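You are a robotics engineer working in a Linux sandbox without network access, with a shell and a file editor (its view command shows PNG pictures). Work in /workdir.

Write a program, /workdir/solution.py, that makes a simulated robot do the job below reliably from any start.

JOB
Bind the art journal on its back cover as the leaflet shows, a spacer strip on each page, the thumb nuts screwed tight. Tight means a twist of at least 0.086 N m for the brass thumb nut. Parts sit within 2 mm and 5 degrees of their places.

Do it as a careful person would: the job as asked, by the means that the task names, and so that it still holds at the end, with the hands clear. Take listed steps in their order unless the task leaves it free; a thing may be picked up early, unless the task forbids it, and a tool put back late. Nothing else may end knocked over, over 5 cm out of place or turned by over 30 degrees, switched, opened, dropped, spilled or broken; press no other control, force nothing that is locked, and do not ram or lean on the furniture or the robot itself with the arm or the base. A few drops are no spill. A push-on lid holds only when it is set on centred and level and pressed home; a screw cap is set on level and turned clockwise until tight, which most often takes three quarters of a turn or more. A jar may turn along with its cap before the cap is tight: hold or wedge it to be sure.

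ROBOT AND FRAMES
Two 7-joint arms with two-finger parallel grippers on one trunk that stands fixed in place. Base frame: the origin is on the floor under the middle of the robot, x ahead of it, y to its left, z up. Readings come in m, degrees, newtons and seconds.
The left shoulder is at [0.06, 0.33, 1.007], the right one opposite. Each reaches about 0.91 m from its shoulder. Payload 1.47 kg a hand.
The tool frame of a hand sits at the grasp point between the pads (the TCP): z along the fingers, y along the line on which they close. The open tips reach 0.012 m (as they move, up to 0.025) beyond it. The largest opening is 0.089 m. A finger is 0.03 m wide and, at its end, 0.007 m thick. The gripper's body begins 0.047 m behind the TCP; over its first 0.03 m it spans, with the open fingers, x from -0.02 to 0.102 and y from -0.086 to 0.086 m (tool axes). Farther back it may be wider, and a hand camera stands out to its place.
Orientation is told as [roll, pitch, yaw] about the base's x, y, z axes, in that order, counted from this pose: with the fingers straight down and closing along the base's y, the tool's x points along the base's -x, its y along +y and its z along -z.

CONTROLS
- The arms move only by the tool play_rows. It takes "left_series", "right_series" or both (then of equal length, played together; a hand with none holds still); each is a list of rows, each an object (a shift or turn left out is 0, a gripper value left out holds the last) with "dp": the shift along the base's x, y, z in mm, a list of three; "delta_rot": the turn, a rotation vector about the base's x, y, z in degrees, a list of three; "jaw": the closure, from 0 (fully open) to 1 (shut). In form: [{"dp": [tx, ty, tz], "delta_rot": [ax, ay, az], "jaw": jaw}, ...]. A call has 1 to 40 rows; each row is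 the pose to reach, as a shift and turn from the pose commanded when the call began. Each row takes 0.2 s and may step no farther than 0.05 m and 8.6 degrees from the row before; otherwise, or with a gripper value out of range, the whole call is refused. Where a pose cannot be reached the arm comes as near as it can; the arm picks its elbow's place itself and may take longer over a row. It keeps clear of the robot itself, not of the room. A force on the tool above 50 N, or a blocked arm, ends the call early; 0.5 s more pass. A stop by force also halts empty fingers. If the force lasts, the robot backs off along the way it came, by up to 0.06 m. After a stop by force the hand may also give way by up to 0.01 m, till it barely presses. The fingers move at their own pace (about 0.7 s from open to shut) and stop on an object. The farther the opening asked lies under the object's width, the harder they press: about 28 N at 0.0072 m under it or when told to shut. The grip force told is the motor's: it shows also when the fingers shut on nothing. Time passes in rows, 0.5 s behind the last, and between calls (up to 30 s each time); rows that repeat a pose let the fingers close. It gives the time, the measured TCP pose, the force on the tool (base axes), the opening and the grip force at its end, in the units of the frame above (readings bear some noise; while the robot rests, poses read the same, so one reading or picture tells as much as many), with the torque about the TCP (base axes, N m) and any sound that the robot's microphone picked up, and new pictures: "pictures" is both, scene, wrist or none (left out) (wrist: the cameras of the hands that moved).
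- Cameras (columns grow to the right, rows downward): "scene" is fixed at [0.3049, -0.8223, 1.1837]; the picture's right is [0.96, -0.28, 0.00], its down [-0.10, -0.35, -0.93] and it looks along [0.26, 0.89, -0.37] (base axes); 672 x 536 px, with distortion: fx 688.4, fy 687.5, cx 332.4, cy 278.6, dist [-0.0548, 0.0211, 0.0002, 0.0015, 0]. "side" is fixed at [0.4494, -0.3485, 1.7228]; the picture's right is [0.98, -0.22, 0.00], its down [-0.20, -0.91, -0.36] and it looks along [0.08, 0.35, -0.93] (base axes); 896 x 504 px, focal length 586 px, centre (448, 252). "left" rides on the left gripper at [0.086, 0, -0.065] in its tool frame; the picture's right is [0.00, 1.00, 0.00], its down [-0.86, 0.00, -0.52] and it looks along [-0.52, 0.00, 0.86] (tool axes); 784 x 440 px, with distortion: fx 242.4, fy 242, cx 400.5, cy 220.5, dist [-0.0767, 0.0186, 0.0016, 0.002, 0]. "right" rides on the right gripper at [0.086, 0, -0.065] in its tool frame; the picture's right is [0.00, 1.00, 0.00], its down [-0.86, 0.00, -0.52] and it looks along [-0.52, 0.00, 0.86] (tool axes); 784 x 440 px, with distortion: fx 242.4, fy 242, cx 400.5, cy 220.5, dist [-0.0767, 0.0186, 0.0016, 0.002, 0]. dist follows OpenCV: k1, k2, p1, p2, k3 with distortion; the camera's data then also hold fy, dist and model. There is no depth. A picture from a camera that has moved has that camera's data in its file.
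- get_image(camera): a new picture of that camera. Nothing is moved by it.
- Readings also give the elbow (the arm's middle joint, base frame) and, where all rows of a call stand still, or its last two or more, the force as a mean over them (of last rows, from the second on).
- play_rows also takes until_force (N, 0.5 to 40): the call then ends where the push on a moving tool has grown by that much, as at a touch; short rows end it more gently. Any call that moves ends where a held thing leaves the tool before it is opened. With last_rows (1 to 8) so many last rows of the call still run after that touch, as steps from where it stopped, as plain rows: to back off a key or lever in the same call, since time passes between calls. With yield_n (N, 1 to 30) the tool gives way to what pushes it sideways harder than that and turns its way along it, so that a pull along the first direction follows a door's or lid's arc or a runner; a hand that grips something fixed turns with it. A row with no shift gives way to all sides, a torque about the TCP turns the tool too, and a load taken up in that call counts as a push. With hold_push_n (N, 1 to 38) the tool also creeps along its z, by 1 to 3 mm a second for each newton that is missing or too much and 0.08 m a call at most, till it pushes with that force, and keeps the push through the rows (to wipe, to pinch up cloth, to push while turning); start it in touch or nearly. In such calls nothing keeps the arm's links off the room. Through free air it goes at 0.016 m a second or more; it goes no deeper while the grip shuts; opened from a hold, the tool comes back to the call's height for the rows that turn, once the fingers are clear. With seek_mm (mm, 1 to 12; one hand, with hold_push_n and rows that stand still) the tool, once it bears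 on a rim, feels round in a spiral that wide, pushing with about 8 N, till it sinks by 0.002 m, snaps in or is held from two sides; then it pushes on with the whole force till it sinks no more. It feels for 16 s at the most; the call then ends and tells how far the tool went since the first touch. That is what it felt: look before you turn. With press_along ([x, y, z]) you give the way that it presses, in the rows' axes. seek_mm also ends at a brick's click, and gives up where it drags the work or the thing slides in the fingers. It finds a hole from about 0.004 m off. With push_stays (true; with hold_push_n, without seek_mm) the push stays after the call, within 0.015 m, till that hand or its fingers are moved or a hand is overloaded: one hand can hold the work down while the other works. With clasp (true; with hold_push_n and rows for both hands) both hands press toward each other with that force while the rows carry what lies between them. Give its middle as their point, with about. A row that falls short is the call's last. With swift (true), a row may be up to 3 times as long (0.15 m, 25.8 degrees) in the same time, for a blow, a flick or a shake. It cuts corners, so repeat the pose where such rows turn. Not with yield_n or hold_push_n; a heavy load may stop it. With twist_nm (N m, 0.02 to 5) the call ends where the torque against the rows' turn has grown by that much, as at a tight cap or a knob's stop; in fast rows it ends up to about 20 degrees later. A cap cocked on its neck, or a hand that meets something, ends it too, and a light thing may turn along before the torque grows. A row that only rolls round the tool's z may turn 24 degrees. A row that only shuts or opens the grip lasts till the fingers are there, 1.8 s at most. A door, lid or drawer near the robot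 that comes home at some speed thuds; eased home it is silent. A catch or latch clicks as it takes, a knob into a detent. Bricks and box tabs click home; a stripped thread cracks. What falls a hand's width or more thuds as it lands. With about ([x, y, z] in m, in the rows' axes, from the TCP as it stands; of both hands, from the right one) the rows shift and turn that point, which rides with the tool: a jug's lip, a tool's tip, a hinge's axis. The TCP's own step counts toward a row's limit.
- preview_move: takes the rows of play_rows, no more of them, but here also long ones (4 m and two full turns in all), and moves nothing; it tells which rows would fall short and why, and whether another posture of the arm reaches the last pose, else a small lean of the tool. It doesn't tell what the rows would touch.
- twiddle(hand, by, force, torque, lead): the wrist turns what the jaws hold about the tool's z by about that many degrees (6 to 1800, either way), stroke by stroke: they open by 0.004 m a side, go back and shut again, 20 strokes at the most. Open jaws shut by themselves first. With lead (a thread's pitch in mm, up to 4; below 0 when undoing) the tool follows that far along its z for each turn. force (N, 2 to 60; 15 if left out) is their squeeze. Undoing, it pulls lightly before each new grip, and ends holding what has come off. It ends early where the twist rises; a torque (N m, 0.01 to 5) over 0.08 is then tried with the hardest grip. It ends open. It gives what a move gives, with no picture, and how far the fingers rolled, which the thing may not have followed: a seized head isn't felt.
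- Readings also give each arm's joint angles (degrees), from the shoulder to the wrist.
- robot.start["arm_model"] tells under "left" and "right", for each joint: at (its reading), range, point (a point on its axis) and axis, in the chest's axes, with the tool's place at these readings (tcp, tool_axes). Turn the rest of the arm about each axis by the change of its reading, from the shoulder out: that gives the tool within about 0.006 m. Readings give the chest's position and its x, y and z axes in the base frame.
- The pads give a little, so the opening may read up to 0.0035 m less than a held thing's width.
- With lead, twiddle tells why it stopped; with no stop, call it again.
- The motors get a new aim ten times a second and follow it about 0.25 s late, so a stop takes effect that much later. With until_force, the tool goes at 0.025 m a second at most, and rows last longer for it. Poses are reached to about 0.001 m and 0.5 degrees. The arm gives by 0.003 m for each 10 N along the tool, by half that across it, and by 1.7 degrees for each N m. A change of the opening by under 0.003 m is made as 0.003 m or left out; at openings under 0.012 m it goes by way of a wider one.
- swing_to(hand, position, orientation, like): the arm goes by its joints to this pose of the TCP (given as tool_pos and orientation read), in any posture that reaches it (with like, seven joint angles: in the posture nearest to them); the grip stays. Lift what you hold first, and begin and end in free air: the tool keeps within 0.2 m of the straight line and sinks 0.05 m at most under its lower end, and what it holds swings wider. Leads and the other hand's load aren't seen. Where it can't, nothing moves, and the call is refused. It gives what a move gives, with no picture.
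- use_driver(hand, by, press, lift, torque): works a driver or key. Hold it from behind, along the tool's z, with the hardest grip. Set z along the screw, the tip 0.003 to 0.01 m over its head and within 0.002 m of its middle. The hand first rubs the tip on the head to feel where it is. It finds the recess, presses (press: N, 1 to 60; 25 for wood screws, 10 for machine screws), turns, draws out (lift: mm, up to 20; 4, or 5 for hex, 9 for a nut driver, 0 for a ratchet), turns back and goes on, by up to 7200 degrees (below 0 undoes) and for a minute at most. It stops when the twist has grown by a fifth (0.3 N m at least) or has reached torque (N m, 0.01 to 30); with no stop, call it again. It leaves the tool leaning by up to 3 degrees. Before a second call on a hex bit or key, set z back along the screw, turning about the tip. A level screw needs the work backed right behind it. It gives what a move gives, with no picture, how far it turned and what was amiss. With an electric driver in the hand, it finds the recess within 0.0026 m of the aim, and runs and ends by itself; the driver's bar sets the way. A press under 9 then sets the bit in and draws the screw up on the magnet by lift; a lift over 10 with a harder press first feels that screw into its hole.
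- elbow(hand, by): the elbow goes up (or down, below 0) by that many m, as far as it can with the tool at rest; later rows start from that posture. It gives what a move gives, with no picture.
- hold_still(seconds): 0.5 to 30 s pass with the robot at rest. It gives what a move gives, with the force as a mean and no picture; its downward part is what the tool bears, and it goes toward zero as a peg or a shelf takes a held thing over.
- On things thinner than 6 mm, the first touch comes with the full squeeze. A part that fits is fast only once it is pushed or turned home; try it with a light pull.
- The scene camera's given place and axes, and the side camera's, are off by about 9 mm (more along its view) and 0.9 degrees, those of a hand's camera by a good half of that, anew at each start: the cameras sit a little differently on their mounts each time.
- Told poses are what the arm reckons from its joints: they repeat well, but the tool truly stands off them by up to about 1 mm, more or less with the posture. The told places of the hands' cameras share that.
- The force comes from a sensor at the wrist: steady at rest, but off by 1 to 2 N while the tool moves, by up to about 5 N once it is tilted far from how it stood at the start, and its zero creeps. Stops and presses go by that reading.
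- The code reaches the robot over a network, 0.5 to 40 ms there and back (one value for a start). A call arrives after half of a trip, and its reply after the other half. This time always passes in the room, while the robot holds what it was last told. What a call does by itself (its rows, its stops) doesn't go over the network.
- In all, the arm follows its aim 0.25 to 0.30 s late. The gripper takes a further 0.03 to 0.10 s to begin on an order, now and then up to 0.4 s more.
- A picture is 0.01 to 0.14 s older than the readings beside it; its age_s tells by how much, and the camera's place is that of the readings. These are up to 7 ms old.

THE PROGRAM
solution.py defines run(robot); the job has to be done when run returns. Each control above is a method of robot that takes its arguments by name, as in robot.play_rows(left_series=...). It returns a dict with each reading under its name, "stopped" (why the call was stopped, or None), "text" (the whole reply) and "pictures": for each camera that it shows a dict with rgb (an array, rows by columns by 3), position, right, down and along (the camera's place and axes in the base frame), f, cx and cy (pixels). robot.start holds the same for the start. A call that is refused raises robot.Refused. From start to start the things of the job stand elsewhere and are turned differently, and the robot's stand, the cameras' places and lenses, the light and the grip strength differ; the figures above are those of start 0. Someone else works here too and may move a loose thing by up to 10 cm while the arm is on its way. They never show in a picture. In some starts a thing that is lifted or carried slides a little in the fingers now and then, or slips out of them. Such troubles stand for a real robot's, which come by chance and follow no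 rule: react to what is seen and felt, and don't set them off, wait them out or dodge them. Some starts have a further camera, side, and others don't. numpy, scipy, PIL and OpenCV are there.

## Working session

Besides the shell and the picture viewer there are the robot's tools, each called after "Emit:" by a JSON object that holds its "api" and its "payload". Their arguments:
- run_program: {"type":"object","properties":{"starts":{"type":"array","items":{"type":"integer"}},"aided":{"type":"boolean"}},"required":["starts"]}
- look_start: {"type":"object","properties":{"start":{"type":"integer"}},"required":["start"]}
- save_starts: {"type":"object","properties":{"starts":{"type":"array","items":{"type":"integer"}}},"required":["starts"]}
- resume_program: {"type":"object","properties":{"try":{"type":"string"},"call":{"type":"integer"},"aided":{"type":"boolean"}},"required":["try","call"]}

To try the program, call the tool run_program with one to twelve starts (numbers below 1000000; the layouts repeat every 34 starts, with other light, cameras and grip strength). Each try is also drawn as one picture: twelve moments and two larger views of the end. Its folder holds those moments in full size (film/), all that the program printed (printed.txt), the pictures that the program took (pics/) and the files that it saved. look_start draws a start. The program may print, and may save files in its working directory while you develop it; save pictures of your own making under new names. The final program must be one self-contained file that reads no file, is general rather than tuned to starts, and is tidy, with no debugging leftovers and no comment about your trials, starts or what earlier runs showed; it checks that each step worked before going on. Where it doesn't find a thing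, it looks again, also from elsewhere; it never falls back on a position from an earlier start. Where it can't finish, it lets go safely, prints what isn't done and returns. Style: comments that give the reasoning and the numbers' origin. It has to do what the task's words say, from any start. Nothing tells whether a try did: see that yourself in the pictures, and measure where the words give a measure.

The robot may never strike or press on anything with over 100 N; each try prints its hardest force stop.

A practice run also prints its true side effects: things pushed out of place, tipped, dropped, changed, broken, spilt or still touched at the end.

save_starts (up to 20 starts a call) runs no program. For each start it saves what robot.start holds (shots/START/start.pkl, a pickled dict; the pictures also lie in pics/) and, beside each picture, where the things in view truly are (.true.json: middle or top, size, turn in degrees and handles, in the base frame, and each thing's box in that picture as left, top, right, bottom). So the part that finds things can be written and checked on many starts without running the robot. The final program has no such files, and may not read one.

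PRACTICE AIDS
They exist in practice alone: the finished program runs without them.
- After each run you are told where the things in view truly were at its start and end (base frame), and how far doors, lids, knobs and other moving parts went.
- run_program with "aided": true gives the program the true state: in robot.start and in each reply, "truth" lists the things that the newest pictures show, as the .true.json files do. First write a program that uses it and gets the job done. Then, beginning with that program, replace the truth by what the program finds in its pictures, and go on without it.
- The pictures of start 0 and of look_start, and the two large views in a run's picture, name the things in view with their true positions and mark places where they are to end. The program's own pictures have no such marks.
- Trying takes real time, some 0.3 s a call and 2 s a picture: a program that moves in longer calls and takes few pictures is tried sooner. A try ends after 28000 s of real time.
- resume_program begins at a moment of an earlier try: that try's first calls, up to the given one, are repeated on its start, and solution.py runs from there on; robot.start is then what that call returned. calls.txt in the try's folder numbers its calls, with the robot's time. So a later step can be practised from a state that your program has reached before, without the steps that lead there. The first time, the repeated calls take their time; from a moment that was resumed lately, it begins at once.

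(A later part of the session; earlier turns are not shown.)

```bash
cd /workdir; sed -n 960,1300p solution.py
```

```text
@cache
def grips(kind, rough):
    """The grips for a kind. To be moved only, a sheet need not be held true: the hand may then take it
    by its very end, and pitch, which adds 4 mm of reach a degree."""
    if kind.round:
        return [Grip(kind, roll, spot) for roll in range(-24, 37, 4) for spot in np.arange(-0.009, 0.013, 0.003)
                if abs(spot - 0.0003 * roll) < (0.0101 if kind is NUT else 0.0126)]
    offsets = [mm / 1000 for mm in (0, 10, 20, 30) + (45,) * rough if mm == 0 or kind.length > kind.width]
    return [Grip(kind, roll, 0.0, offset, pitch) for roll in range(-12, 45, 4)
            for offset in np.union1d(offsets, np.negative(offsets)) for pitch in (0,) + (-4, 4, -7, 7) * rough]


def is_aslant(kind, pose):
    """Whether a part tilts too much to go over the posts as it is."""
    return tilt(pose) > (12 if kind.round else 3)


def steepness(pose):
    """By how many degrees a sheet rises across its width, toward its spine."""
    return np.degrees(np.arcsin(pose[2, 1]))


def as_gripped(kind, pose):
    """The shape and pose that a part has for the pads. Of a sheet that lies aslant they meet the outermost
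    edges, as of a narrower one at the height of its lower edge; a round part they take by its level diameter.
    A sheet that is held over 16 degrees askew may flip up, so the hand follows a steep one but for 12."""
    if not is_aslant(kind, pose):
        return kind, level(pose)
    frame = shift(apply(pose, kind.thick / 2 * Z))
    if kind.round:
        shape = kind._replace(thick=WASHER.thick, round=tilt(pose) > 168)   # upside down, all diameters are level
        return shape, frame @ turn(Z, azimuth(pose[:3, 0 if shape.round else 2])) @ shift(0, 0, -shape.thick / 2)
    across = unit(np.cross(Z, pose[:3, 0]))
    frame[:3, :3] = np.transpose([pose[:3, 0], across, np.cross(pose[:3, 0], across)])
    frame = frame @ turn(X, np.sign(steepness(pose)) * max(abs(steepness(pose)) - 12, 0))
    _, side, low = apply(invert(frame) @ pose, corners_of(kind.length, kind.width, kind.thick)).min(axis=0)
    return kind._replace(width=round(-2 * side, 3)), frame @ shift(0, 0, low)


def overlap_of(kind, pose, grip, hand_pose):
    """How far the shallower pad reaches under the top of a part at this pose."""
    if kind.round:
        kind, pose = as_gripped(kind, pose)
    return kind.thick - apply(invert(pose) @ hand_pose, grip.holding)[:, 2].max()


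def righting(hand_pose, pose):
    """The roll, in degrees from this pose of the hand, that brings a part in it nearest to upright.
    Beyond -24 degrees the camera would meet the bench, beyond 52 the back of the hand."""
    rolls = np.arange(-24, 53, 2) - np.degrees(np.arcsin(hand_pose[2, 0]))
    return min(rolls, key=lambda by: tilt(hand_pose @ turn(Y, by) @ invert(hand_pose) @ pose))


def strain(hand, pose, room, opening):
    """How awkward it is to work at this pose from above, in degrees of lean; infinite if it cannot be done."""
    points = hand_points(opening)
    spare = hand.spare_reach(room.cruising(pose, points))
    gap = room.sideroom(apply(pose, points)) if spare > 0.003 else 0.0
    if gap < 0.004:
        return np.inf
    twisted = abs(bearing_and_lean(pose)[0] + 90 * hand.side)   # the wrist is at ease with the camera facing inward
    return 6 * ramp(spare, 0.015, 0.003) + 30 * ramp(gap, 0.014, 0.004) + 0.03 * twisted


Grasp = namedtuple("Grasp", "hand grip facing seat cost")
Push = namedtuple("Push", "hand pose by on_ground cost")


class Planner:
    """Ways to get at one part among the others. `near` is the hand that is at work."""

    def __init__(self, hands, near, room, parts, part):
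        self.hands, self.near, self.room, self.parts, self.part = hands, near, room, parts, part
        # The things around: as they are, grown by how well their places are known, and by a gap that is comfortable.
        self.bare, self.tight, self.roomy = (room.heights(parts, part, margin) for margin in (0.0, 0.0015, 0.007))

    def raised(self, heights, pose, grip):
        points = np.vstack([hand_points(grip.opening), hand_points(grip.kind.width)])
        return max(0.0, 0.001 - self.room.above(heights, apply(pose, points)).min())

    def settled(self, grasp):
        """The hand's pose for a grasp, raised as far as the things around need it."""
        pose = as_gripped(self.part.kind, self.part.pose)[1] @ turn(Z, grasp.facing) @ grasp.grip.pose
        return shift(0, 0, self.raised(self.tight, pose, grasp.grip)) @ pose

    def grasp(self, place, seat=None, rough=False):
        """The least awkward way to take the part from a place and to bring it to a seat, or None."""
        part = self.part
        kind, lying = as_gripped(part.kind, place)
        facings = range(-180, 180, 15 if kind.round else 180)
        options = []
        for hand, grip in product(self.hands, grips(kind, rough)):
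            takes, sets = ({facing: strain(hand, pose @ turn(Z, facing) @ grip.pose, self.room, grip.opening) if pose is not None else 0
                            for facing in facings} for pose in (lying, seat))
            if kind is NUT:   # it has to be turned at once, clockwise
                sets = {facing: max(sets[wrap(facing - by)] for by in range(0, 61, 15)) for facing in facings}
            for facing in facings:
                seated = facing if kind.spine else min(sets, key=sets.get)
                cost = grip.handicap + takes[facing] + sets[seated] + (0 if hand is self.near else 6)
                if np.isfinite(cost):
                    options.append(Grasp(hand, grip, facing, None if seat is None else seat @ turn(Z, seated - facing), cost))
        best = None
        for option in sorted(options, key=lambda option: option.cost):
            if best and option.cost > best.cost:
                break
            pose = lying @ turn(Z, option.facing) @ option.grip.pose
            needed = self.raised(self.tight, pose, option.grip)
            overlap = overlap_of(part.kind, place, option.grip, shift(0, 0, needed) @ pose)
            askew = np.degrees(np.arcsin(abs(pose[:3, 1] @ place[:3, 2])))
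            if overlap < -0.001 or askew > 16.5:   # heights are seen to about 1 mm
                continue
            wished = self.raised(self.roomy, pose, option.grip)
            cost = option.cost + 8000 * needed + 2000 * min(wished - needed, 0.006) + 70 * ramp(overlap, 0.002, 0.0)
            cost += 70 * ramp(abs(steepness(place)), 17, 40) * (not part.kind.round)
            if part.kind is NUT:   # to fall over its rim, it needs a turn of 34 degrees from its side and of 63 from its dome
                cost += 5 * max(min(0.6 * tilt(place), 74) - abs(righting(pose, place)), 0)
            cost += 40 * sum(distance(pose, miss) < 0.012 and pose[:3, 1] @ miss[:3, 1] > 0.85 for miss in part.missed)
            if not best or cost < best.cost:
                best = option._replace(cost=cost)
        return best

    def resting(self, pose):
        """How the part comes to lie at the place of this pose: on the lowest plane that clears all that is under it."""
        kind, flat = self.part.kind, level(pose)
        under = np.vstack([outline(kind, grown, 200) for grown in np.arange(-0.001, -kind.width / 2, -0.003)]) * (1, 1, 0)
        gaps = self.room.above(self.bare, apply(flat, under))
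        gaps[gaps < -0.002 - apply(pose, under)[:, 2].max() + flat[2, 3]] = REST   # it cannot climb
        up, along, across = linprog([1, 0, 0], -np.c_[np.ones(len(under)), under[:, :2]], gaps, bounds=(None, None)).x
        return flat @ shift(0, 0, up) @ turn(np.degrees(np.arctan([across, -along, 0])))

    def free_way(self, way):
        """How many mm, up to 80, the part can slide this way before its rim meets something."""
        part, room = self.part, self.room
        rim = apply(part.pose, outline(part.kind, -0.004 if part.kind.round else -0.0015, 200) * (1, 1, 0))   # a round one glances off
        sunk = np.minimum(room.above(self.bare, rim), 0.0) - 0.0015   # what it already lies on is no obstacle
        for mm in range(0, 80, 2):
            moved = rim + way * (mm + 2) / 1000
            if (room.above(self.bare, moved) < sunk).any() or room.sideroom(moved) < min(room.sideroom(rim), 0.005):
                return mm
        return 80

    def pushers(self, by):
        """The ways to shift the part so, with the tips of the nearly shut fingers behind its edge."""
        kind, room, way = self.part.kind, self.room, unit(by)
        along = turn(Z, azimuth(way))
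        rim = apply(invert(along) @ self.part.pose, outline(kind, 0, 400))
        with_part = room.heights(self.parts, None, 0.0015)
        path = np.linspace(0, by + RUN_UP * way, 2 + int(np.linalg.norm(by) / 0.005))
        for facing, roll in product(range(0, 360, 90), range(-24, 37, 8)):
            turned = turn(Z, facing) @ turn(Y, -roll) @ DOWN
            if turned[0, 2] > 0.01:   # fingers that slant forward would ride up on the part
                continue
            points = apply(turned, hand_points(PUSHING))
            lowest = points[points[:, 2] < points[:, 2].min() + 0.0002]
            leading = lowest[lowest[:, 0] > lowest[:, 0].max() - 0.0005]
            # A push a little off the middle turns a part by a few degrees only.
            tips = np.ptp(leading[:, 1])
            for aside in np.linspace(-1, 1, 7) * (0.45 * tips if kind.round else tips / 2 + min(np.ptp(rim[:, 1]) / 4, 0.01)):
                met = rim[abs(rim[:, 1] - rim[:, 1].mean() - aside) < tips / 2 + 0.001]
                behind, _, height = met[met[:, 0] < met[:, 0].min() + 0.001].mean(axis=0)
                # The tips go as low as they can, to keep up with a part that drops off what it leans on.
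                pose = along @ shift((behind - RUN_UP, rim[:, 1].mean() + aside, height - 0.025) - leading.mean(axis=0)) @ turned
                start = apply(pose, hand_points(PUSHING))
                swept = (start[start[:, 2] < room.level + 0.05] + path[:, None]).reshape(-1, 3)
                ground, beside, needed, wished = (0.001 - room.above(*pair).min() for pair in
                                                  ((self.tight, start), (with_part, start), (self.tight, swept), (self.roomy, swept)))
                needed = max(needed, beside, 0.0)
                overlap = 0.025 + kind.thick / 2 - needed
                pose = shift(0, 0, needed) @ pose
                cost = abs(roll) + 1000 * abs(aside) + 10 * (tips < 0.01)
                cost += 2000 * np.clip(wished - needed, 0, 0.006) + 70 * ramp(overlap, 0.002, 0.0)
                for hand in self.hands if overlap > 0 else []:
                    effort = max(strain(hand, shift(step) @ pose, room, PUSHING) for step in path[[0, -1]])
                    yield Push(hand, pose, by, ground > needed - 0.0005, cost + effort + (0 if hand is self.near else 6))

    def push(self):
        """The Push after which the part is taken best, or None."""
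        part, options = self.part, []
        for way in circle(1, 0, 8 if part.kind.round else 4) @ level(part.pose)[:3, :3].T:
            for mm in np.setdiff1d(np.minimum((6, 12, 18, 26, 40, 60, 80), self.free_way(way)), (0, 2)):
                place = shift(way * mm / 1000) @ part.pose
                push = min(self.pushers(way * mm / 1000), key=lambda push: push.cost, default=None)
                if push is None or np.isinf(push.cost):
                    break
                grasp = self.grasp(self.resting(place), rough=True)
                ahead, across, _ = apply(invert(self.room.bench), place[:3, 3])
                # With no grasp in sight, the nearer to the robot the better; but it is not to leave the board.
                cost = push.cost + (grasp.cost + 0.3 * mm if grasp else 400 + 500 * ahead - mm)
                cost += 5000 * (max(-0.12 - ahead, 0) + max(abs(across) - 0.29, 0))
                cost += 150 * sum(np.linalg.norm(place[:3, 3] - aim) < 0.012 for aim in part.aimed_at)
                options.append(push._replace(cost=cost))
        return min(options, key=lambda push: push.cost, default=None)


def is_threaded(kind, pose, seat):
    """Whether a part seen at this pose has its holes on the posts, at whatever height. The book has 2 mm of play
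    and may have been nudged: a flat sheet below the tips would have to be 10 mm off to lie beside a post."""
    holes = np.array([(x, kind.spine, 0) for x in ((0,) if kind.round else POSTS)])
    seen = apply(invert(seat) @ pose, holes)
    low = not (kind.round or is_aslant(kind, pose)) and pose[2, 3] < seat[2, 3] + 0.004
    return np.linalg.norm((seen[:, None] - holes)[..., :2], axis=2).min(axis=1).max() < (0.008 if low else 0.0045)


def choose_stance(hand, room, spot, facings):
    """The easiest pose in which the hand has the lowest edge of its fingertips on a spot, given as a level pose."""
    def cost(stance):
        roll, pose = stance
        effort = abs(roll) + 0.05 * abs(bearing_and_lean(pose)[0] - hand.bearing)
        return effort + strain(hand, pose, room, NUT.width + 0.012)

    return min(((roll, spot @ turn(Z, facing) @ turn(Y, -roll) @ DOWN @ shift(0.013 * np.sign(roll), 0, -tip_length(0.01)))
                for roll in range(-24, 37, 4) for facing in facings), key=cost)[1]


def choose_stroke(hand, room, nut):
    """The grip, the facing and the sweep (degrees) of the longest stroke that can turn a nut on its post."""
    facings = np.arange(-180, 181, 10)
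    best = (-np.inf,)
    for roll in range(-24, 25, 4):
        grip = Grip(NUT, roll)
        free = [np.isfinite(strain(hand, nut @ turn(Z, facing) @ grip.pose, room, NUT.width + 0.010)) for facing in facings]
        sweep = 0
        for facing, here, before in zip(facings[1:], free[1:], free):
            sweep = sweep + 10 if here and before else 0
            best = max(best, (min(sweep, 200) - 3 * abs(roll), grip, facing, min(sweep, 200)), key=lambda option: option[0])
    return best[1:]


def stroke(axis, grip, degrees, step=8, press=0.0006):
    """The poses of a hand that turns a nut clockwise. It follows the thread, and `press` m more: 2 N to make it bite."""
    return [axis @ shift(0, 0, -press - PITCH * by / 360) @ turn(Z, -by) @ grip
            for by in np.linspace(0, degrees, int(np.ceil(degrees / step)) + 1)[1:]]


# ---------------------------------------------------------------------------------------------
# The job.
# ---------------------------------------------------------------------------------------------
# Places from which the left hand looks over its half of the bench (the right one mirrors them):
# TCP from the bench's middle, bearing, lean. The wide spread of bearings settles the camera's mount.
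LOOKOUTS = (((-0.07, 0.16, 0.17), -120, (0, -12)), ((-0.04, 0.20, 0.115), -135, (0, 0)),
            ((-0.06, 0.15, 0.115), -90, (0, 0)), ((-0.06, 0.23, 0.115), -60, (-18, 0)),
            ((-0.06, 0.20, 0.115), 0, (0, -18)), ((-0.06, 0.20, 0.115), 90, (0, 0)))
ASIDES = ((0, 0, 0), (-0.01, 0.09, 0.01), (-0.03, -0.08, 0.03))   # their shifts for a second and a third round
# Where a part is tried on the posts, in turn. A hole has 1.4 mm of play on a tip, and the aim is good to about 1 mm.
PECKS = 0.001 * np.array([(0, 0), (0, 2), (0, -2), (1.7, 1), (-1.7, -1), (1.7, -1), (-1.7, 1)])
# Twists in N m. The wrist's sensor wavers by some 0.03 while it turns, and the pads slip on a nut at 0.15 to 0.22.
SNUG = 0.125   # shows that a nut has come down
TIGHT = 0.18   # the last turn: twice what is asked


class Setback(Exception):
    """Something did not come off; looking again may mend it."""


class Job:
    def __init__(self, robot):
        self.robot = robot
        self.hands = [Hand(robot, "right"), Hand(robot, "left")]
        self.hand = None      # the hand that is over the bench
        self.hold = None      # the pose, in its tool frame, of what it holds
        self.book_seen_by = None   # the hand that has measured the book since it was last touched
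        self.room = None
        self.loose, self.stack = [], []

    # ----- Finding the things -----

    def first_look(self):
        pictures = self.robot.start["pictures"]
        views = [View(pictures[name]) for name in ("scene", "side") if name in pictures]
        views += [hand.view(pictures[hand.name]) for hand in self.hands]
        for hand in self.hands:
            hand.unfold()
        for bearing in (-90, -20, None):
            bench = find_bench(views)
            if bench is not None or bearing is None:
                return bench
            for hand in self.hands:
                hand.move(hand_pose(hand.shoulder + (0.42, -0.12 * hand.side, 0.03), bearing * hand.side))
                views.append(hand.look())
                hand.move(hand.parking)

    def look_round(self, hand, middle, aside):
        self.call(hand)
        views = []
        for place, bearing, (roll, pitch) in LOOKOUTS:
            place = middle + np.multiply(np.add(place, aside), (1, hand.side, 1))
            hand.move(hand_pose(place, bearing * hand.side, (roll * hand.side, pitch, 0)), WIDEST)
            views.append(hand.look())
        return views

    def survey(self):
        bench = self.first_look()
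        if bench is None:
            raise Setback("the kit was not found")
        views, spots = {hand: [] for hand in self.hands}, {}
        for aside in ASIDES:
            for hand in self.hands:
                views[hand] += self.look_round(hand, bench[:3, 3], aside)
                if hand not in spots and (calibrated := calibrate(views[hand])):
                    hand.mount, spots[hand] = calibrated
                    hand.board_tint = np.median([view.find_board_tint() for view in views[hand]], axis=0)
                    for view in views[hand]:
                        view.remount(hand.mount)
                        view.board = hand.board_tint
            if len(spots) == 2 and self.take_stock(sum(views.values(), []), np.vstack(list(spots.values())), bench):
                return
        raise Setback("not all of the kit was found")

    def take_stock(self, views, spots, bench):
        plane = shift(*bench[:2, 3], find_level(spots, bench)) @ turn(Z, -90)
        score, pose = search(views, BACK, plane, (0.1, 0.1), swing=45, cell=0.002)[0]
        pose = level(fit_outline(views, BACK, pose, (0.003, 0.003, 0.0005, 0.1, 0.1, 2)).pose)
        back, bench = Part(BACK, spine_side(views, BACK, pose)), pose @ turn(Z, 90)
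        leaflet = find_leaflet(spots, bench)
        self.stack, self.loose = [back], []
        for kind in dict.fromkeys(STEPS):
            drops = (REST, REST + BOARD) if kind is NUT else (0.0,)
            found = find_parts(views, kind, bench, self.stack + self.loose, drops)[:STEPS.count(kind)]
            self.loose += [Part(kind, self.refined(views, kind, pose)) for _, pose in found]
        if score < 0.3 or leaflet is None or len(self.loose) < len(STEPS):
            return False
        self.room = Room(views, bench, leaflet)
        return True

    @staticmethod
    def refined(views, kind, pose):
        """A found part's pose, measured in the nearest views that show it, and which way round it lies."""
        showing = [view for view in views if view.share(kind.tint, apply(pose, circle(kind.width / 3, kind.thick))) > 0.2]
        near = sorted(showing or views, key=lambda view: np.linalg.norm(view.origin - pose[:3, 3]))[:4]
        fit = fit_outline(near, kind, pose, (0.004, 0.004, 0.004, 0.1, 0.1, 2))
        pose = level(fit.pose) if is_sure(fit) else pose
        return dome_up(near, pose) if kind is NUT else spine_side(views, kind, pose)

    def others(self, part):
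        return [other for other in self.stack + self.loose if other is not part]

    def look_at(self, point, bearing, height):
        """A view of a place, from as nearly above it as the arm at work can get."""
        hand = self.hand
```

```bash
cd /workdir; sed -n 1300,1740p solution.py
```

```text
        hand = self.hand
        easy = apply(self.room.bench, np.array([-0.12, 0.15 * hand.side, height]))
        poses = [hand_pose(place, bearing) for place in np.linspace((*point[:2], easy[2]), easy, 30)]
        self.travel(next((pose for pose in poses if np.isfinite(strain(hand, pose, self.room, WIDEST))), poses[-1]), WIDEST)
        return hand.look()

    def call_to(self, point):
        """Have a hand at work that gets to this place: the one on its side, unless it lies near the middle."""
        across = apply(invert(self.room.bench), point)[1]
        self.call(self.hand if self.hand and across * self.hand.side > -0.06 else self.hands[int(across > 0)])

    def look_about(self, point):
        """Views of a place from three sides."""
        self.call_to(point)
        return [self.look_at(point, bearing, 0.09) for bearing in np.copysign(90, self.hand.bearing) * np.array([1, 0, -1])]

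    def find(self, part):
        """Look for a lost part where it was last known to be, and then all over the bench."""
        kind, bench = part.kind, self.room.bench
        twins = [other for other in self.others(part) if other.kind is kind and (kind.round or other in self.loose)]
        for aside in (None, *ASIDES):
            places = [part.pose]
            if aside is not None:
                views = sum((self.look_round(hand, bench[:3, 3], aside) for hand in self.hands), [])
                places = [pose for _, pose in find_parts(views, kind, bench, twins, (0.0, REST, REST + BOARD))[:2]]
            for place in places:
                views = self.look_about(place[:3, 3])
                for view in views:
                    view.hide([apply(twin.pose, body_of(kind)) for twin in twins])
                pose = see_astray(views, kind, shift(*place[:2, 3], self.room.level) @ turn(Z, azimuth(part.pose[:3, 0])))
                if pose is not None:
                    part.missed = part.missed if distance(pose, part.pose) < 0.02 else []
                    part.pose, part.lost = spine_side(views, kind, pose), False
                    return
        raise Setback(f"the {kind.name} cannot be found")

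    def locate(self, part, views):
        """Measure a loose part in close views, before it is taken."""
        pose = see_near(views, part.kind, part.pose)
        if pose is None:
            part.lost = True
            raise Setback(f"the {part.kind.name} is not where it was")
        before, part.pose = part.pose, spine_side(views, part.kind, pose)
        if distance(before, part.pose) > 0.008 or before[:3, 0] @ part.pose[:3, 0] < 0:
            raise Setback(f"the {part.kind.name} lies otherwise than it did")

    def fit_book(self, views, moved):
        """Measure the book by its top sheets, given a guess of how it has moved. Tells whether they lie as they should."""
        sheets = [part for part in self.stack if not part.kind.round]
        # A strip is too narrow to tell its own height, so the page under it comes first.
        sheets = sheets[-2:] if sheets[-1].kind is STRIP else sheets[-1:]
        places, sure = [], False
        for sheet, slack in zip(sheets, (0.002, 0.001)):
            fit = see_stacked(views, sheet.kind, moved @ sheet.pose, slack)
            sure = shows(views, sheet.kind, fit) and tilt(fit.pose) < 4
            if sure:
                moved = level(fit.pose) @ invert(sheet.pose)
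                places.append(moved @ self.stack[0].pose)
        if sure:
            moved = level(np.mean(places, axis=0)) @ invert(self.stack[0].pose)
            for part in self.stack:
                part.pose = moved @ part.pose
        self.book_seen_by = self.hand if sure else None
        return sure

    def see_book(self):
        """Measure the book with the hand that is to work on it: it has play in its brackets, and each arm has
        its own small errors. One view confuses farther with lower, so there are two, about a quarter turn apart."""
        hand = self.hand
        views = [hand.look(), self.look_at(self.stack[0].pose[:3, 3], 0 if abs(hand.bearing) > 45 else -90 * hand.side, 0.07)]
        return self.fit_book(views, np.eye(4))

    def find_book(self):
        """Look for a book that has been nudged, from three sides. Failing that too, it is taken to lie
        where it last did: the posts are felt for in any case."""
        sheet = [part for part in self.stack if part.kind.spine][-1]
        views = self.look_about(sheet.pose[:3, 3])
        _, place = search(views, sheet.kind, sheet.pose, (0.04, 0.04), swing=15)[0]
        for hidden in np.linspace(0, STRIP.width, 4):   # a strip may hide the page's spine
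            if self.fit_book(views, place @ shift(0, hidden, 0) @ invert(sheet.pose)):
                return

    def seat(self, kind, post):
        """Where the next part is to lie."""
        height = sum(part.kind.thick for part in self.stack if not part.kind.round) + (WASHER.thick if kind is NUT else 0)
        return self.stack[0].pose @ shift(post, BACK.spine - kind.spine, height)

    def free_places(self, part):
        """Where a part can be laid down, the nearest to the robot first: on empty rests or, if it is round, between them."""
        kinds = (STRIP,) if part.kind is STRIP else (*PAGES, FRONT)
        homes = [other.home for other in self.stack + self.loose if other.kind in kinds]
        free = [home for home in homes if not any(covers(kinds[-1], home, other.pose[:3, 3], 0.012) for other in self.others(part))]
        return [home @ shift(0, 0, -REST * part.kind.round) @ turn(Z, half)
                for home in sorted(free, key=lambda home: home[0, 3]) for half in (0, 180)]

    # ----- Moving about -----

    def call(self, hand):
        """One hand works at a time; the other waits out of its way."""
        if self.hand is not hand:
            self.park()
        self.hand = hand

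    def park(self):
        if self.hand:
            if self.room:
                self.travel(self.hand.parking, WIDEST)
            self.hand.move(self.hand.parking, WIDEST)
            self.hand = None

    def travel(self, goal, opening=None, load=None):
        """Go up to cruising height and over to above the goal. `load` is the kind of part that is held."""
        hand = self.hand
        points = np.vstack([hand_points(hand.opening), hand_points(opening or hand.opening)]
                           + ([apply(self.hold, body_of(load))] if load else []))
        up = self.room.cruising(hand.aim, points, load)
        stopped = hand.move(up, step=0.015) if distance(up, hand.aim) > 0.002 else None
        if stopped == FELL_SHORT:   # at the end of its reach, an arm gets higher only by drawing in
            stopped = hand.move(shift(0.04 * unit((hand.shoulder - up[:3, 3]) * (1, 1, 0))) @ up, step=0.015)
        stopped = stopped or hand.play(self.room.way(hand, goal, points, load), opening)
        if stopped:
            raise Setback(f"the {hand.name} arm was stopped: {stopped}")

    # ----- Taking and laying down -----

    def planner(self, part):
        return Planner(self.hands, self.hand, self.room, self.stack + self.loose, part)

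    def pick(self, part, grasp):
        """Look at the part from above and from close by, and take it."""
        hand, grip, kind, planner = grasp.hand, grasp.grip, part.kind, self.planner(part)
        self.travel(planner.settled(grasp), grip.opening)
        part.missed.append(planner.settled(grasp))   # until it is held
        views = [hand.look()]
        self.locate(part, views)
        above = np.ptp(apply(part.pose, body_of(kind))[:, 2]) + 0.016
        hand.move(shift(0, 0, above) @ planner.settled(grasp), step=0.02)
        self.locate(part, views + [hand.look()])
        pose, part.lost = planner.settled(grasp), True
        # On a bare top the pads get hold only with their very tips, so they go on until they feel it,
        # to some 3 mm under the part.
        deeper = max(0.0, 0.0055 - overlap_of(kind, part.pose, grip, pose))
        if hand.sink(shift(0, 0, -deeper) @ pose) > 0.0055:
            raise Setback(f"the fingers met something beside the {kind.name}")
        if not hand.grip(grip.kind):
            hand.set_jaws(grip.opening)
            raise Setback(f"the {kind.name} was not gripped")
        part.missed = []
        # The pads draw the part onto their middle line; along them it stays where it was seen.
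        along, _, up = (grip.pose @ invert(hand.measured) @ as_gripped(kind, part.pose)[1])[:3, 3]
        self.hold = invert(grip.pose) @ shift(along, 0, up) @ turn(Z, -grasp.facing)

    def carry(self, part, goal):
        """Bring the held part to above the hand's goal."""
        try:
            self.travel(goal, load=part.kind)
        finally:
            part.pose = self.hand.measured @ self.hold

    def lay_down(self, part):
        """Lay the held part on a free place: a sheet near the robot and with its spine as on the book,
        where it is taken best; a round part near by. How a nut then lies has to be seen."""
        hand, kind, opening = self.hand, part.kind, part.kind.width + APPROACH

        def cost(place):
            unlike = 50 * distance(place, part.pose) if kind.round else -500 * kind.spine * place[:3, 0] @ self.stack[0].pose[:3, 0]
            return strain(hand, place @ invert(self.hold), self.room, opening) + 200 * place[0, 3] + unlike

        place = min((place @ turn(Z, by) for place in self.free_places(part) for by in range(0, 180, 15 if kind.round else 180)), key=cost)
        pose = place @ invert(self.hold)
        self.carry(part, pose)
        hand.sink(shift(0, 0, -0.015) @ pose)
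        part.pose, part.lost = place, kind is NUT or hand.read("gripper_width") < kind.width - 0.007
        self.let_go(opening)

    def let_go(self, opening):
        self.hold = None
        self.hand.set_jaws(opening)

    def relay(self, part):
        """Move a part that lies aslant, or too far off for a true grip, to where it can be taken well.
        If the pads have little or no room beside it, push it to where they have."""
        planner = self.planner(part)
        grasps = (planner.grasp(part.pose, place, rough=True) for place in self.free_places(part))
        grasp = planner.grasp(part.pose, rough=True) and next(filter(None, grasps), None)
        doubt = grasp.cost + 60 * len(part.missed) if grasp else np.inf
        push = planner.push() if doubt > 120 else None
        if push and push.cost < doubt - 50:
            self.push(part, push)
            raise Setback(f"the {part.kind.name} had to be pushed clear")
        if not grasp:
            part.lost = True
            raise Setback(f"the {part.kind.name} cannot be got at")
        self.call(grasp.hand)
        self.pick(part, grasp)
        if part.kind is NUT:   # let go at a slant, it falls onto the face that is nearest to the ground
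            self.hold[:3, :3] = (turn(Y, -righting(self.hand.measured, part.pose)) @ self.hold)[:3, :3]
        self.lay_down(part)

    def push(self, part, push):
        hand, way = push.hand, unit(push.by)
        self.call(hand)
        self.travel(push.pose, PUSHING)
        self.book_seen_by, part.missed, part.lost = None, [], True
        part.aimed_at.append(part.pose[:3, 3] + push.by)
        hand.move(shift(0, 0, np.ptp(apply(part.pose, body_of(part.kind))[:, 2]) + 0.015) @ push.pose, step=0.01)
        # The tips feel for the ground and glide just above it; 4 N stop them, short of the 6 that slide the board.
        deeper = 0.003 * push.on_ground
        if hand.sink(shift(0, 0, -deeper) @ push.pose) < deeper + 0.003:
            start = hand.aim
            for height in (0.0007, 0.0011, 0.0015):
                hand.rise(start[2, 3] + height - hand.aim[2, 3])
                if not hand.move(shift(push.by + RUN_UP * way + height * Z) @ start, step=0.004, until_force=4):
                    break
            part.pose = shift(hand.aim[:3, 3] - start[:3, 3] - RUN_UP * way) @ part.pose
            hand.move(shift(-0.003 * way) @ hand.aim)
        hand.rise(0.005, opening=0.012)

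    # ----- The steps -----

    def bring(self, part, post):
        """Take a part and set it on its post or posts."""
        def plan():
            hides_book = covers(BACK, self.stack[0].pose, part.pose[:3, 3], 0.02) and not part.kind.round
            if not (part.lost or is_aslant(part.kind, part.pose) or hides_book or len(part.missed) > 1):
                return self.planner(part).grasp(part.pose, seat)

        seat = self.seat(part.kind, post)
        grasp = plan()
        if not grasp:
            self.relay(part)
            grasp = plan()
        if not grasp:
            raise Setback(f"the {part.kind.name} cannot be brought to the book yet")
        self.call(grasp.hand)
        if self.book_seen_by is not grasp.hand:
            self.travel(grasp.seat @ turn(Z, grasp.facing) @ grasp.grip.pose, WIDEST)
            if not self.see_book():
                self.find_book()
                self.call(grasp.hand)
            grasp = grasp._replace(seat=self.seat(part.kind, post) @ invert(seat) @ grasp.seat)
        self.pick(part, grasp)
        self.book_seen_by = None
        (self.set_on if part.kind is NUT else self.thread)(part, grasp)

    def offer(self, part, grasp):
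        """Hold the part over the posts and see how it lies in the fingers. Returns the hand's pose with it seated."""
        hand, seat, facing = self.hand, grasp.seat, turn(Z, grasp.facing)
        self.carry(part, seat @ invert(self.hold))
        view = hand.look()
        if not hand.holds(part.kind):
            raise Setback(f"the {part.kind.name} slipped from the fingers")
        self.hold = invert(hand.measured) @ see_held(view, grasp.grip, hand.measured @ self.hold @ facing).pose @ invert(facing)
        if hand.spare_reach(seat @ invert(self.hold)) < 0.0005:
            raise Setback(f"the {part.kind.name} has slid in the fingers so that the arm falls short")
        return seat @ invert(self.hold)

    def thread(self, part, grasp):
        """Lower a sheet or a washer over the posts and let go of it on the stack."""
        hand, kind = self.hand, part.kind
        tips, shoulders = self.stack[0].pose[2, 3] - grasp.seat[2, 3] + np.array([POST_TOP, SHOULDER])
        seated = self.offer(part, grasp)
        # The fingertips reach below the part and land first; it slides the rest of the way by its own weight.
        landed = grasp.seat[2, 3] - apply(seated, hand_points(kind.width))[:, 2].min()
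        for aside in PECKS:
            goal = shift(*aside, 0) @ seated
            hand.move(shift(0, 0, tips + 0.003) @ goal, step=0.01)
            height = hand.sink(goal)
            if not hand.holds(kind):
                raise Setback(f"the {kind.name} slipped from the fingers")
            if height < (tips + max(shoulders, landed)) / 2:
                break
        else:
            raise Setback(f"the {kind.name} did not go over the posts")
        # A sheet has to get past the shoulders, where its holes have 0.5 mm of play, and on until a finger
        # is on the page beneath or on its collage: let go higher up, a page tips and jams.
        enough = min(landed + ART + 0.0025, max(shoulders - 0.0022, landed * (kind is STRIP) + 0.001))
        for _ in range(3):
            if height > enough and hand.holds(kind) and not kind.round:
                height = hand.seek(goal)
        part.pose, part.lost = grasp.seat, not hand.holds(kind)
        self.let_go(kind.width + 0.012)

    def press_spine(self, sheet):
        """Press a sheet that hangs on the posts down onto the stack, with the fingertips between its holes."""
        hand, kind = self.hand, sheet.kind
        goal = choose_stance(hand, self.room, sheet.pose @ shift(0, kind.spine, kind.thick - 0.003), (0, 180))
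        self.travel(goal, PUSHING)
        self.book_seen_by = None
        hand.move(shift(0, 0, self.room.level + POST_TOP + 0.012 - sheet.pose[2, 3]) @ goal, step=0.01)
        height = hand.sink(goal)
        for _ in range(4):
            if height > 0.0055:
                height = hand.seek(goal)
        hand.rise(0.005, opening=0.012)
        if height > 0.0055:
            sheet.lost = True
            raise Setback(f"the {kind.name} does not go down the posts")

    def press_home(self, washer):
        """A washer is let go above the post's shoulder and may hang on it, 2.3 mm too high. Feel its
        top against the cover with the fingertips astride the post, and rub it down if it does."""
        hand = self.hand
        goal = choose_stance(hand, self.room, shift(0, 0, -0.005) @ washer.pose, range(-180, 180, 15))
        self.travel(goal, WASHER.width + 0.012)
        hand.move(shift(0, 0, 0.013) @ goal, step=0.01)
        cover = hand.sink(goal)
        hand.rise(0.009)
        hand.set_jaws(0.010)
        height = hand.rub_down(goal, cover + WASHER.thick + 0.001, [0.0024] * 4) - cover
        if not WASHER.thick / 2 < height < WASHER.thick + 0.001:
            washer.lost = True
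            raise Setback("the washer does not lie on the cover")

    def set_on(self, nut, grasp):
        """Set a nut on its post and start it on its thread. It mirrors what is round it and the pads hide
        its sides, so how it lies in the fingers is felt rather than seen."""
        hand = self.hand
        tips = self.stack[0].pose[2, 3] + POST_TOP - grasp.seat[2, 3]
        sunk = shift(0, 0, tips - NUT_SINKS - 0.005) @ grasp.seat @ invert(self.hold)
        self.carry(nut, sunk)
        # The nut sinks lower with its hole on the tip than with its rim.
        on_rim = shift(0.0055 * sunk[:3, 1]) @ sunk
        hand.move(shift(0, 0, NUT_SINKS + 0.012) @ on_rim, step=0.01)
        rim = hand.sink(on_rim)
        hand.rise(0.003)
        if not hand.holds(NUT):
            raise Setback("the nut slipped from the fingers")
        if rim < NUT_SINKS / 2:
            raise Setback("the nut did not meet its post")
        hand.move(shift(0, 0, rim + 0.003) @ sunk)
        if hand.rub_down(sunk, rim - NUT_SINKS / 2, (0.0024, 0.0034, 0.0044, 0.0034)) > rim - NUT_SINKS / 2 or not hand.holds(NUT):
            raise Setback("the nut did not go onto its post")
        axis = level(hand.measured @ self.hold)
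        hand.play(stroke(axis, invert(axis) @ hand.aim, 60, press=0.001))
        nut.pose, nut.lost = shift(*axis[:2, 3], grasp.seat[2, 3]), False
        self.let_go(NUT.width + 0.010)

    def tighten(self, nut):
        """Turn a nut down in strokes. It has come down when the twist stops a stroke, and then a slow turn twice over."""
        hand = self.hand
        grip, start, sweep = choose_stroke(hand, self.room, nut.pose)
        axis = shift(0, 0, 0.002) @ nut.pose   # halfway down its thread
        first = axis @ turn(Z, start) @ grip.pose
        self.travel(first, NUT.width + 0.010)
        nut.lost = True
        if hand.move(first, step=0.004, until_force=5):
            raise Setback("the fingers met something beside the nut")

        def turned():
            return max(bearing_and_lean(first)[0] - hand.bearing, 0.0)

        stops = 0
        for _ in range(0, 9 * 360, sweep):   # the thread has six turns
            if not hand.grip(NUT):
                hand.set_jaws(NUT.width + 0.010)
                raise Setback("the nut is not on its post")
            while stops < 3 and turned() < sweep - 16:
                grip = invert(axis) @ hand.aim
                poses = stroke(axis, grip, 16, step=2, press=0) if stops else stroke(axis, grip, sweep - turned())
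                stops = stops + 1 if hand.play(poses, twist_nm=SNUG) else 0
            if stops == 3:
                hand.play(stroke(axis, invert(axis) @ hand.aim, 16, step=2, press=0), twist_nm=TIGHT)
            hand.set_jaws(NUT.width + 0.010)
            if stops == 3:
                nut.lost = False
                return
            hand.play(stroke(axis, invert(axis) @ first, turned(), press=0)[-2::-1] + [first])
        raise Setback("the nut does not get tight")

    def add(self, kind, post):
        """Put a part of this kind on the stack: the one nearest to the book, so that none is
        carried over its like, and of two as near, the one on the side of the hand at work."""
        shoulder = (self.hand or self.hands[0]).shoulder
        part = min((part for part in self.loose if part.kind is kind),
                   key=lambda part: distance(part.pose, self.stack[0].pose) + 0.2 * np.linalg.norm(part.pose[:3, 3] - shoulder))
        for _ in range(16):
            try:
                self.place(part, post)
                self.loose.remove(part)
                self.stack.append(part)
                return
            except (Setback, self.robot.Refused) as setback:
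                print(f"Setback: {setback}")
                self.empty_hand(part)
        raise Setback(f"the {kind.name} could not be put on")

    def place(self, part, post):
        kind = part.kind
        if part.lost:
            self.find(part)
        seat = self.seat(kind, post)
        if is_threaded(kind, part.pose, seat):
            part.pose = shift(*part.pose[:2, 3], seat[2, 3]) if kind.round else seat
            if not kind.round:
                self.press_spine(part)
        else:
            self.bring(part, post)
            if not (kind.round or part.lost):
                self.travel(self.hand.aim, WIDEST)
                self.stack.append(part)
                part.lost = not self.see_book()
                self.stack.pop()
        if part.lost:
            raise Setback(f"the {kind.name} does not show flat on the book")
        if kind.round:
            (self.tighten if kind is NUT else self.press_home)(part)

    def empty_hand(self, part):
        """After a setback: lay down what is still held, and open the jaws."""
        hand = self.hand
        if self.hold is not None:
            hand.rest()   # the fingers may still be on their way
            if hand.read("gripper_width") > hand.opening + 0.002:
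                try:
                    return self.lay_down(part)
                except Setback as setback:
                    print(f"Setback: {setback}")
            self.let_go(part.kind.width + APPROACH)


def run(robot):
    job, done = Job(robot), 0
    try:
        job.survey()
        for kind in STEPS:
            job.add(kind, POSTS[done % 2] if kind.round else 0.0)
            done += 1
        print("The journal is bound.")
    except (Setback, robot.Refused) as trouble:
        print(f"Not done, since {trouble}. Still to be put on: {', '.join(kind.name for kind in STEPS[done:])}.")
    try:
        job.park()
    except (Setback, robot.Refused) as trouble:
        print(f"The hand is not back in its place, since {trouble}.")
```

```bash
cd /workdir; grep -c "cannot be found" runs/*/log.txt runs/*/printed.txt 2>/dev/null | grep -v ':0'; cat tools/devtail.py; cat tools/build.py; cat tools/plantest.py; cat tools/lay.py | head -40
```

```text
runs/016_start11/log.txt:2
runs/016_start22/log.txt:5
runs/018_start39/log.txt:3
runs/020_start112/log.txt:5
runs/021_start8/log.txt:4


# ===== DEV TAIL (not in the final program) =====
import pickle as _pk, time as _tm, traceback as _tb, sys as _sys
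_LOG = open('log.txt', 'w', buffering=1) if not globals().get('_REPLAY') else _sys.stdout
_CAP = 3000
class _TimeUp(Exception): pass
_REC = []; _TRUTH = [None]; _NPIC = [0]
def _f(v, k=1000, d=1): return '(' + ' '.join('%.*f' % (d, x * k) for x in np.ravel(v)) + ')'
def _log(*a): _LOG.write(' '.join(map(str, a)) + '\n')
def _pz(p): return _f(p[:3, 3]) + ' yaw %.1f tip %s' % (azimuth(p[:3, 0]), _f(np.degrees(np.arcsin(p[2, :2])), 1))
def _tr(kind, pose):
    key = {'washer': 'cream washer', 'thumb nut': 'brass thumb nut'}.get(kind.name, kind.name)
    T = [t for t in _TRUTH[0] or [] if t['name'] == key]
    if not T: return ''
    t = min(T, key=lambda t: np.linalg.norm(np.array(t['centre']) - pose[:3, 3]))
    return ' TRUE %s z %s yaw %s tilt %s' % (_f(t['centre'][:2], d=0), _f(t['foot_top_z'], d=0), t['yaw'], t['tilt'])
class _Rec:
    def __init__(s, robot): s._r = robot; s.start = robot.start; s.Refused = robot.Refused; s.keep('start', {}, robot.start)
    def keep(s, name, kw, r):
        q = dict(r); q['pictures'] = {n: {k: v for k, v in p.items() if k != 'rgb'} for n, p in (r.get('pictures') or {}).items()}
        _REC.append((name, kw, q))
        if r.get('truth') is not None: _TRUTH[0] = r['truth']
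    def __getattr__(s, name):
        def call(**kw):
            r = getattr(s._r, name)(**kw); s.keep(name, kw, r)
            if r.get('time', 0) > _CAP: raise _TimeUp()
            if name == 'get_image': _NPIC[0] += 1; _log('  #%d pic %d %s' % (len(_REC) - 1, _NPIC[0], kw['camera']))
            elif name != 'hold_still':
                h = kw.get('hand') or ('left' if 'left_series' in kw else 'right'); rows = kw.get(h + '_series', [])
                extra = [l for l in r['text'].split('\n') if not l.startswith(('left', 'right', 'time', 'chest', 'stopped'))]; extra = [e[-45:] for e in extra]
                _log('  #%d t%.0f %s n%d %s %s F%s Tz%.2f w%.1f %s %s' % (len(_REC) - 1, r['time'], h[0], len(rows), ' '.join('%s=%s' % (k[:5], v) for k, v in kw.items() if not k.endswith('series')), _f(r[h + '_tool_pos']), _f(r[h + '_wrist_force'], 1), r[h + '_wrist_torque'][2], r[h + '_gripper_width'] * 1000, ('STOP ' + r['stopped'].split(': ')[-1 if ': ' not in r['stopped'] else 1][:24]) if r['stopped'] else '', extra or ''))
            return r
        return call
def _wrap(name, show, owner=None):
    old = getattr(owner, name) if owner else globals()[name]
    def new(*a, **k):
        r = old(*a, **k); show(r, *a, **k); return r
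    setattr(owner, name, new) if owner else globals().__setitem__(name, new)
_wrap('fit_outline', lambda r, v, kind, *a, **k: _log('    fit', kind.name, len(v), _pz(r.pose), 'sup', _f(r.support, 1, 2), 'b%.2f' % r.bias, _tr(kind, r.pose)))
def _lg(r, pl, place, seat=None, rough=False):
    if _sys._getframe(2).f_code.co_name != 'push' and (seat is not None or r is None):
        _log('== %s %s' % (pl.part.kind.name, _pz(place)), r and '%s roll %.0f pitch %.0f off %.0f c%.0f facing %s' % (r.hand.name, r.grip.roll, np.degrees(np.arcsin(r.grip.pose[2, 1])), r.grip.offset * 1000, r.cost, r.facing), 'cpu %.0f wall %.0f' % (_tm.process_time(), _tm.time() - _T0))
_wrap('grasp', _lg, Planner)
_wrap('push', lambda r, pl: _log('    SLIDE', r and _f(r.by[:2], d=0), 'cpu %.0f' % _tm.process_time(), r and (r.hand.name, _pz(r.pose), r.on_ground, round(r.cost))), Planner)
_wrap('choose_stroke', lambda r, *a, **k: _log('    stroke', r[0].handicap, r[1:]))
_wrap('calibrate', lambda r, *a, **k: _log('    mount', r and (_f(r[0]), len(r[1]))))
_wrap('find_bench', lambda r, *a, **k: _log('    bench', None if r is None else _pz(r)))
_wrap('offer', lambda r, job, part, grasp: _log('    held vs grip', _pz(grasp.grip.pose @ job.hold @ turn(Z, grasp.facing)), 'seat', _pz(grasp.seat)), Job)
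_wrap('see_book', lambda r, job: _log('    book', r, _pz(job.stack[0].pose), _tr(BACK, job.stack[0].pose)), Job)
_wrap('see_astray', lambda r, v, kind, *a: _log('    ASTRAY', kind.name, None if r is None else _pz(r) + _tr(kind, r)))
_wrap('lean_to_fit', lambda r, *a: _log('      lean %.2f' % r[0], _pz(r[1])))
_wrap('seek', lambda r, h, g: _log('    SEEK'), Hand)
_wrap('press_spine', lambda r, *a: _log('    PRESSED'), Job)
_wrap('add', lambda r, job, kind, post: _log('DONE', kind.name, len(job.stack) - 1), Job)
_wrap('lay_down', lambda r, job, part: _log('    LAID', _pz(part.pose), part.lost), Job)
_wrap('sink', lambda r, *a: _log('    left %.1f' % (r * 1000)), Hand)
_oi = Setback.__init__
def _ni(s, *a): _oi(s, *a); _log('!! SETBACK', *a)
_print = print
def print(*a):
    if 'file' not in a and not str(a[0]).startswith('Setback'): _print(*a)
Setback.__init__ = _ni
_run = run; _T0 = _tm.time()
def run(robot):
    try: _run(_Rec(robot))
    except _TimeUp: _log('TIME UP'); print('time up')
    except Exception: _log(_tb.format_exc()); print(_tb.format_exc()[-600:])
    finally:
        _log('END cpu %.0f wall %.0f' % (_tm.process_time(), _tm.time() - _T0))
        if not globals().get('_REPLAY'): _pk.dump(_REC, open('rec.pkl', 'wb'))
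import sys
parts=[open(f'/workdir/src/{f}.py').read().strip('\n') for f in('head','geometry','kit','gripper','camera','vision','survey','room','plan','job')]
s='\n\n\n'.join(parts)+'\n'
if '--dev' in sys.argv: s+=open('/workdir/tools/devtail.py').read()
for a in sys.argv[1:]:
    if a.endswith('.py'): s+='\n\n'+open(a).read()
compile(s,'solution.py','exec');open('/workdir/solution.py','w').write(s);print(len(s.split('\n')),'lines')
exec(open('/workdir/tools/lib.py').read())
sys.path.insert(0,'/workdir/tools');from lay import layout
class Rb: pass
info,V=views(0);M=mounts();b0=shift(info['B']-[0,0,.003]);spots=np.vstack([M[0,n][1] for n in('left','right')])
R0=Room(V,b0,find_leaflet(spots,b0));L0=invert(b0)@R0.leaflet
def world(s):
    B,nuts,g=layout(s);rb=Rb();rb.start=pickle.load(open(f'/workdir/shots/{s}/start.pkl','rb'))
    hands=[Hand(rb,'right'),Hand(rb,'left')]
    import copy;R=copy.copy(R0);R.bench=shift(*B,.757);R.leaflet=R.bench@L0
    P=lambda k,x,y,z=0:Part(k,R.bench@shift(x/1e3,y/1e3,z)@turn(Z,-90))
    parts=[P(BACK,0,0),P(BLUE,-106,236),P(STRIP,-76,76),P(YELLOW,-22,-236),P(STRIP,-76,-76),P(GREEN,62,236),P(STRIP,-120,76),P(PINK,-22,236),P(STRIP,-120,-76),P(FRONT,62,-236),P(WASHER,-106,-205),P(WASHER,-106,-265)]+[Part(NUT,tpose(n)) for n in nuts]
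    return hands,R,parts
if __name__=='__main__':
  for s in map(int,sys.argv[1:]):
    hands,R,parts=world(s);near=hands[1];z=.003;out=[];t0=time.time()
    for i,p in enumerate(parts[1:]):
        x=0 if not p.kind.round else POSTS[i%2]
        seat=parts[0].pose@shift(x,BACK.spine-p.kind.spine,z)
        PL=Planner(hands,near,R,parts,p);g=PL.grasp(p.pose,seat)
        if g is None: out.append(p.kind.name[:3]+':NONE')
        else:
            near=g.hand;pose=PL.settled(g);raised=PL.raised(PL.tight,level(p.pose)@turn(Z,g.facing)@g.grip.pose,g.grip);ov=overlap_of(p.kind,p.pose,g.grip,pose)
            roll=np.degrees(np.arcsin(g.grip.pose[2,0]))
            out.append('%s:%s r%d'%(p.kind.name[:3],g.hand.name[0],round(roll))+(' o%d'%round(g.grip.offset*1e3) if abs(g.grip.offset)>1e-4 else '')+(' b%d>%d h%d'%(bearing_and_lean(pose)[0],bearing_and_lean(g.seat@turn(Z,g.facing)@g.grip.pose)[0],g.grip.handicap) if p.kind is NUT else '')+(' UP%.1f'%(raised*1e3) if raised>0 else '')+(' OV%.1f'%(ov*1e3) if ov<.0056 else ''))
        p.pose=seat
        if not p.kind.round or i==10: z+=p.kind.thick
    print(s,'|'.join(out),round(time.time()-t0))
import json,glob,pickle,sys,numpy as np
def layout(i):
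    th={}
    for f in glob.glob(f'shots/{i}/pics/*.true.json'):
        for t in json.load(open(f))['things']:
            th[(t['name'],tuple(t['centre']))]=t
    g=[t for t in th.values() if t['name']=='pink page'][0]
    B=np.array(g['centre'][:2])+[0.022,-0.236]
    nuts=[t for t in th.values() if 'nut' in t['name']]
    return B,nuts,g
if __name__=='__main__':
  for i in range(34):
    B,nuts,g=layout(i)
    s=pickle.load(open(f'shots/{i}/start.pkl','rb'))
    d=lambda p,sy:np.hypot(p[0]-0.06,p[1]-sy)
    print(i,B.round(3),g['yaw'],g['foot_top_z'][0],'L/R to back %.3f %.3f'%(d(B,.33),d(B,-.33)),'posts',[round(min(d(B+[.02,y],.33),d(B+[.02,y],-.33)),3).item() for y in(.045,-.045)],'nuts',[(((np.array(n['centre'][:2])-B)*1000).round().astype(int).tolist(),n['foot_top_z'][0],round(min(d(n['centre'],.33),d(n['centre'],-.33)),2).item()) for n in nuts],round(s['pictures']['left']['f']),s['pictures']['left']['rgb'].shape[:2],round(s['left_joint angles'][6]),round(s['right_joint angles'][6]))
```

```bash
cd /workdir; for d in runs/022_start*; do echo $d; grep -c . $d/printed.txt; grep -E '^(END|Setback)' $d/log.txt $d/printed.txt | cut -c1-200; done; python3 -m pyflakes solution.py 2>&1 | head; awk 'length>140' solution.py | wc -l; awk 'length>130' solution.py | wc -l; awk 'length>120' solution.py | wc -l
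```

```text
runs/022_start141
1
runs/022_start141/log.txt:END cpu 62 wall 3123
runs/022_start144
1
runs/022_start144/log.txt:END cpu 48 wall 3244
runs/022_start147
1
runs/022_start147/log.txt:END cpu 79 wall 3354
runs/022_start152
1
runs/022_start152/log.txt:END cpu 56 wall 2894
runs/022_start154
1
runs/022_start154/log.txt:END cpu 61 wall 2985
runs/022_start159
1
runs/022_start159/log.txt:END cpu 94 wall 3088
runs/022_start162
1
runs/022_start162/log.txt:END cpu 48 wall 2812
runs/022_start165
1
runs/022_start165/log.txt:END cpu 46 wall 2718
runs/022_start169
1
runs/022_start169/log.txt:END cpu 51 wall 2846
python3.13: No module named pyflakes
0
10
45
```

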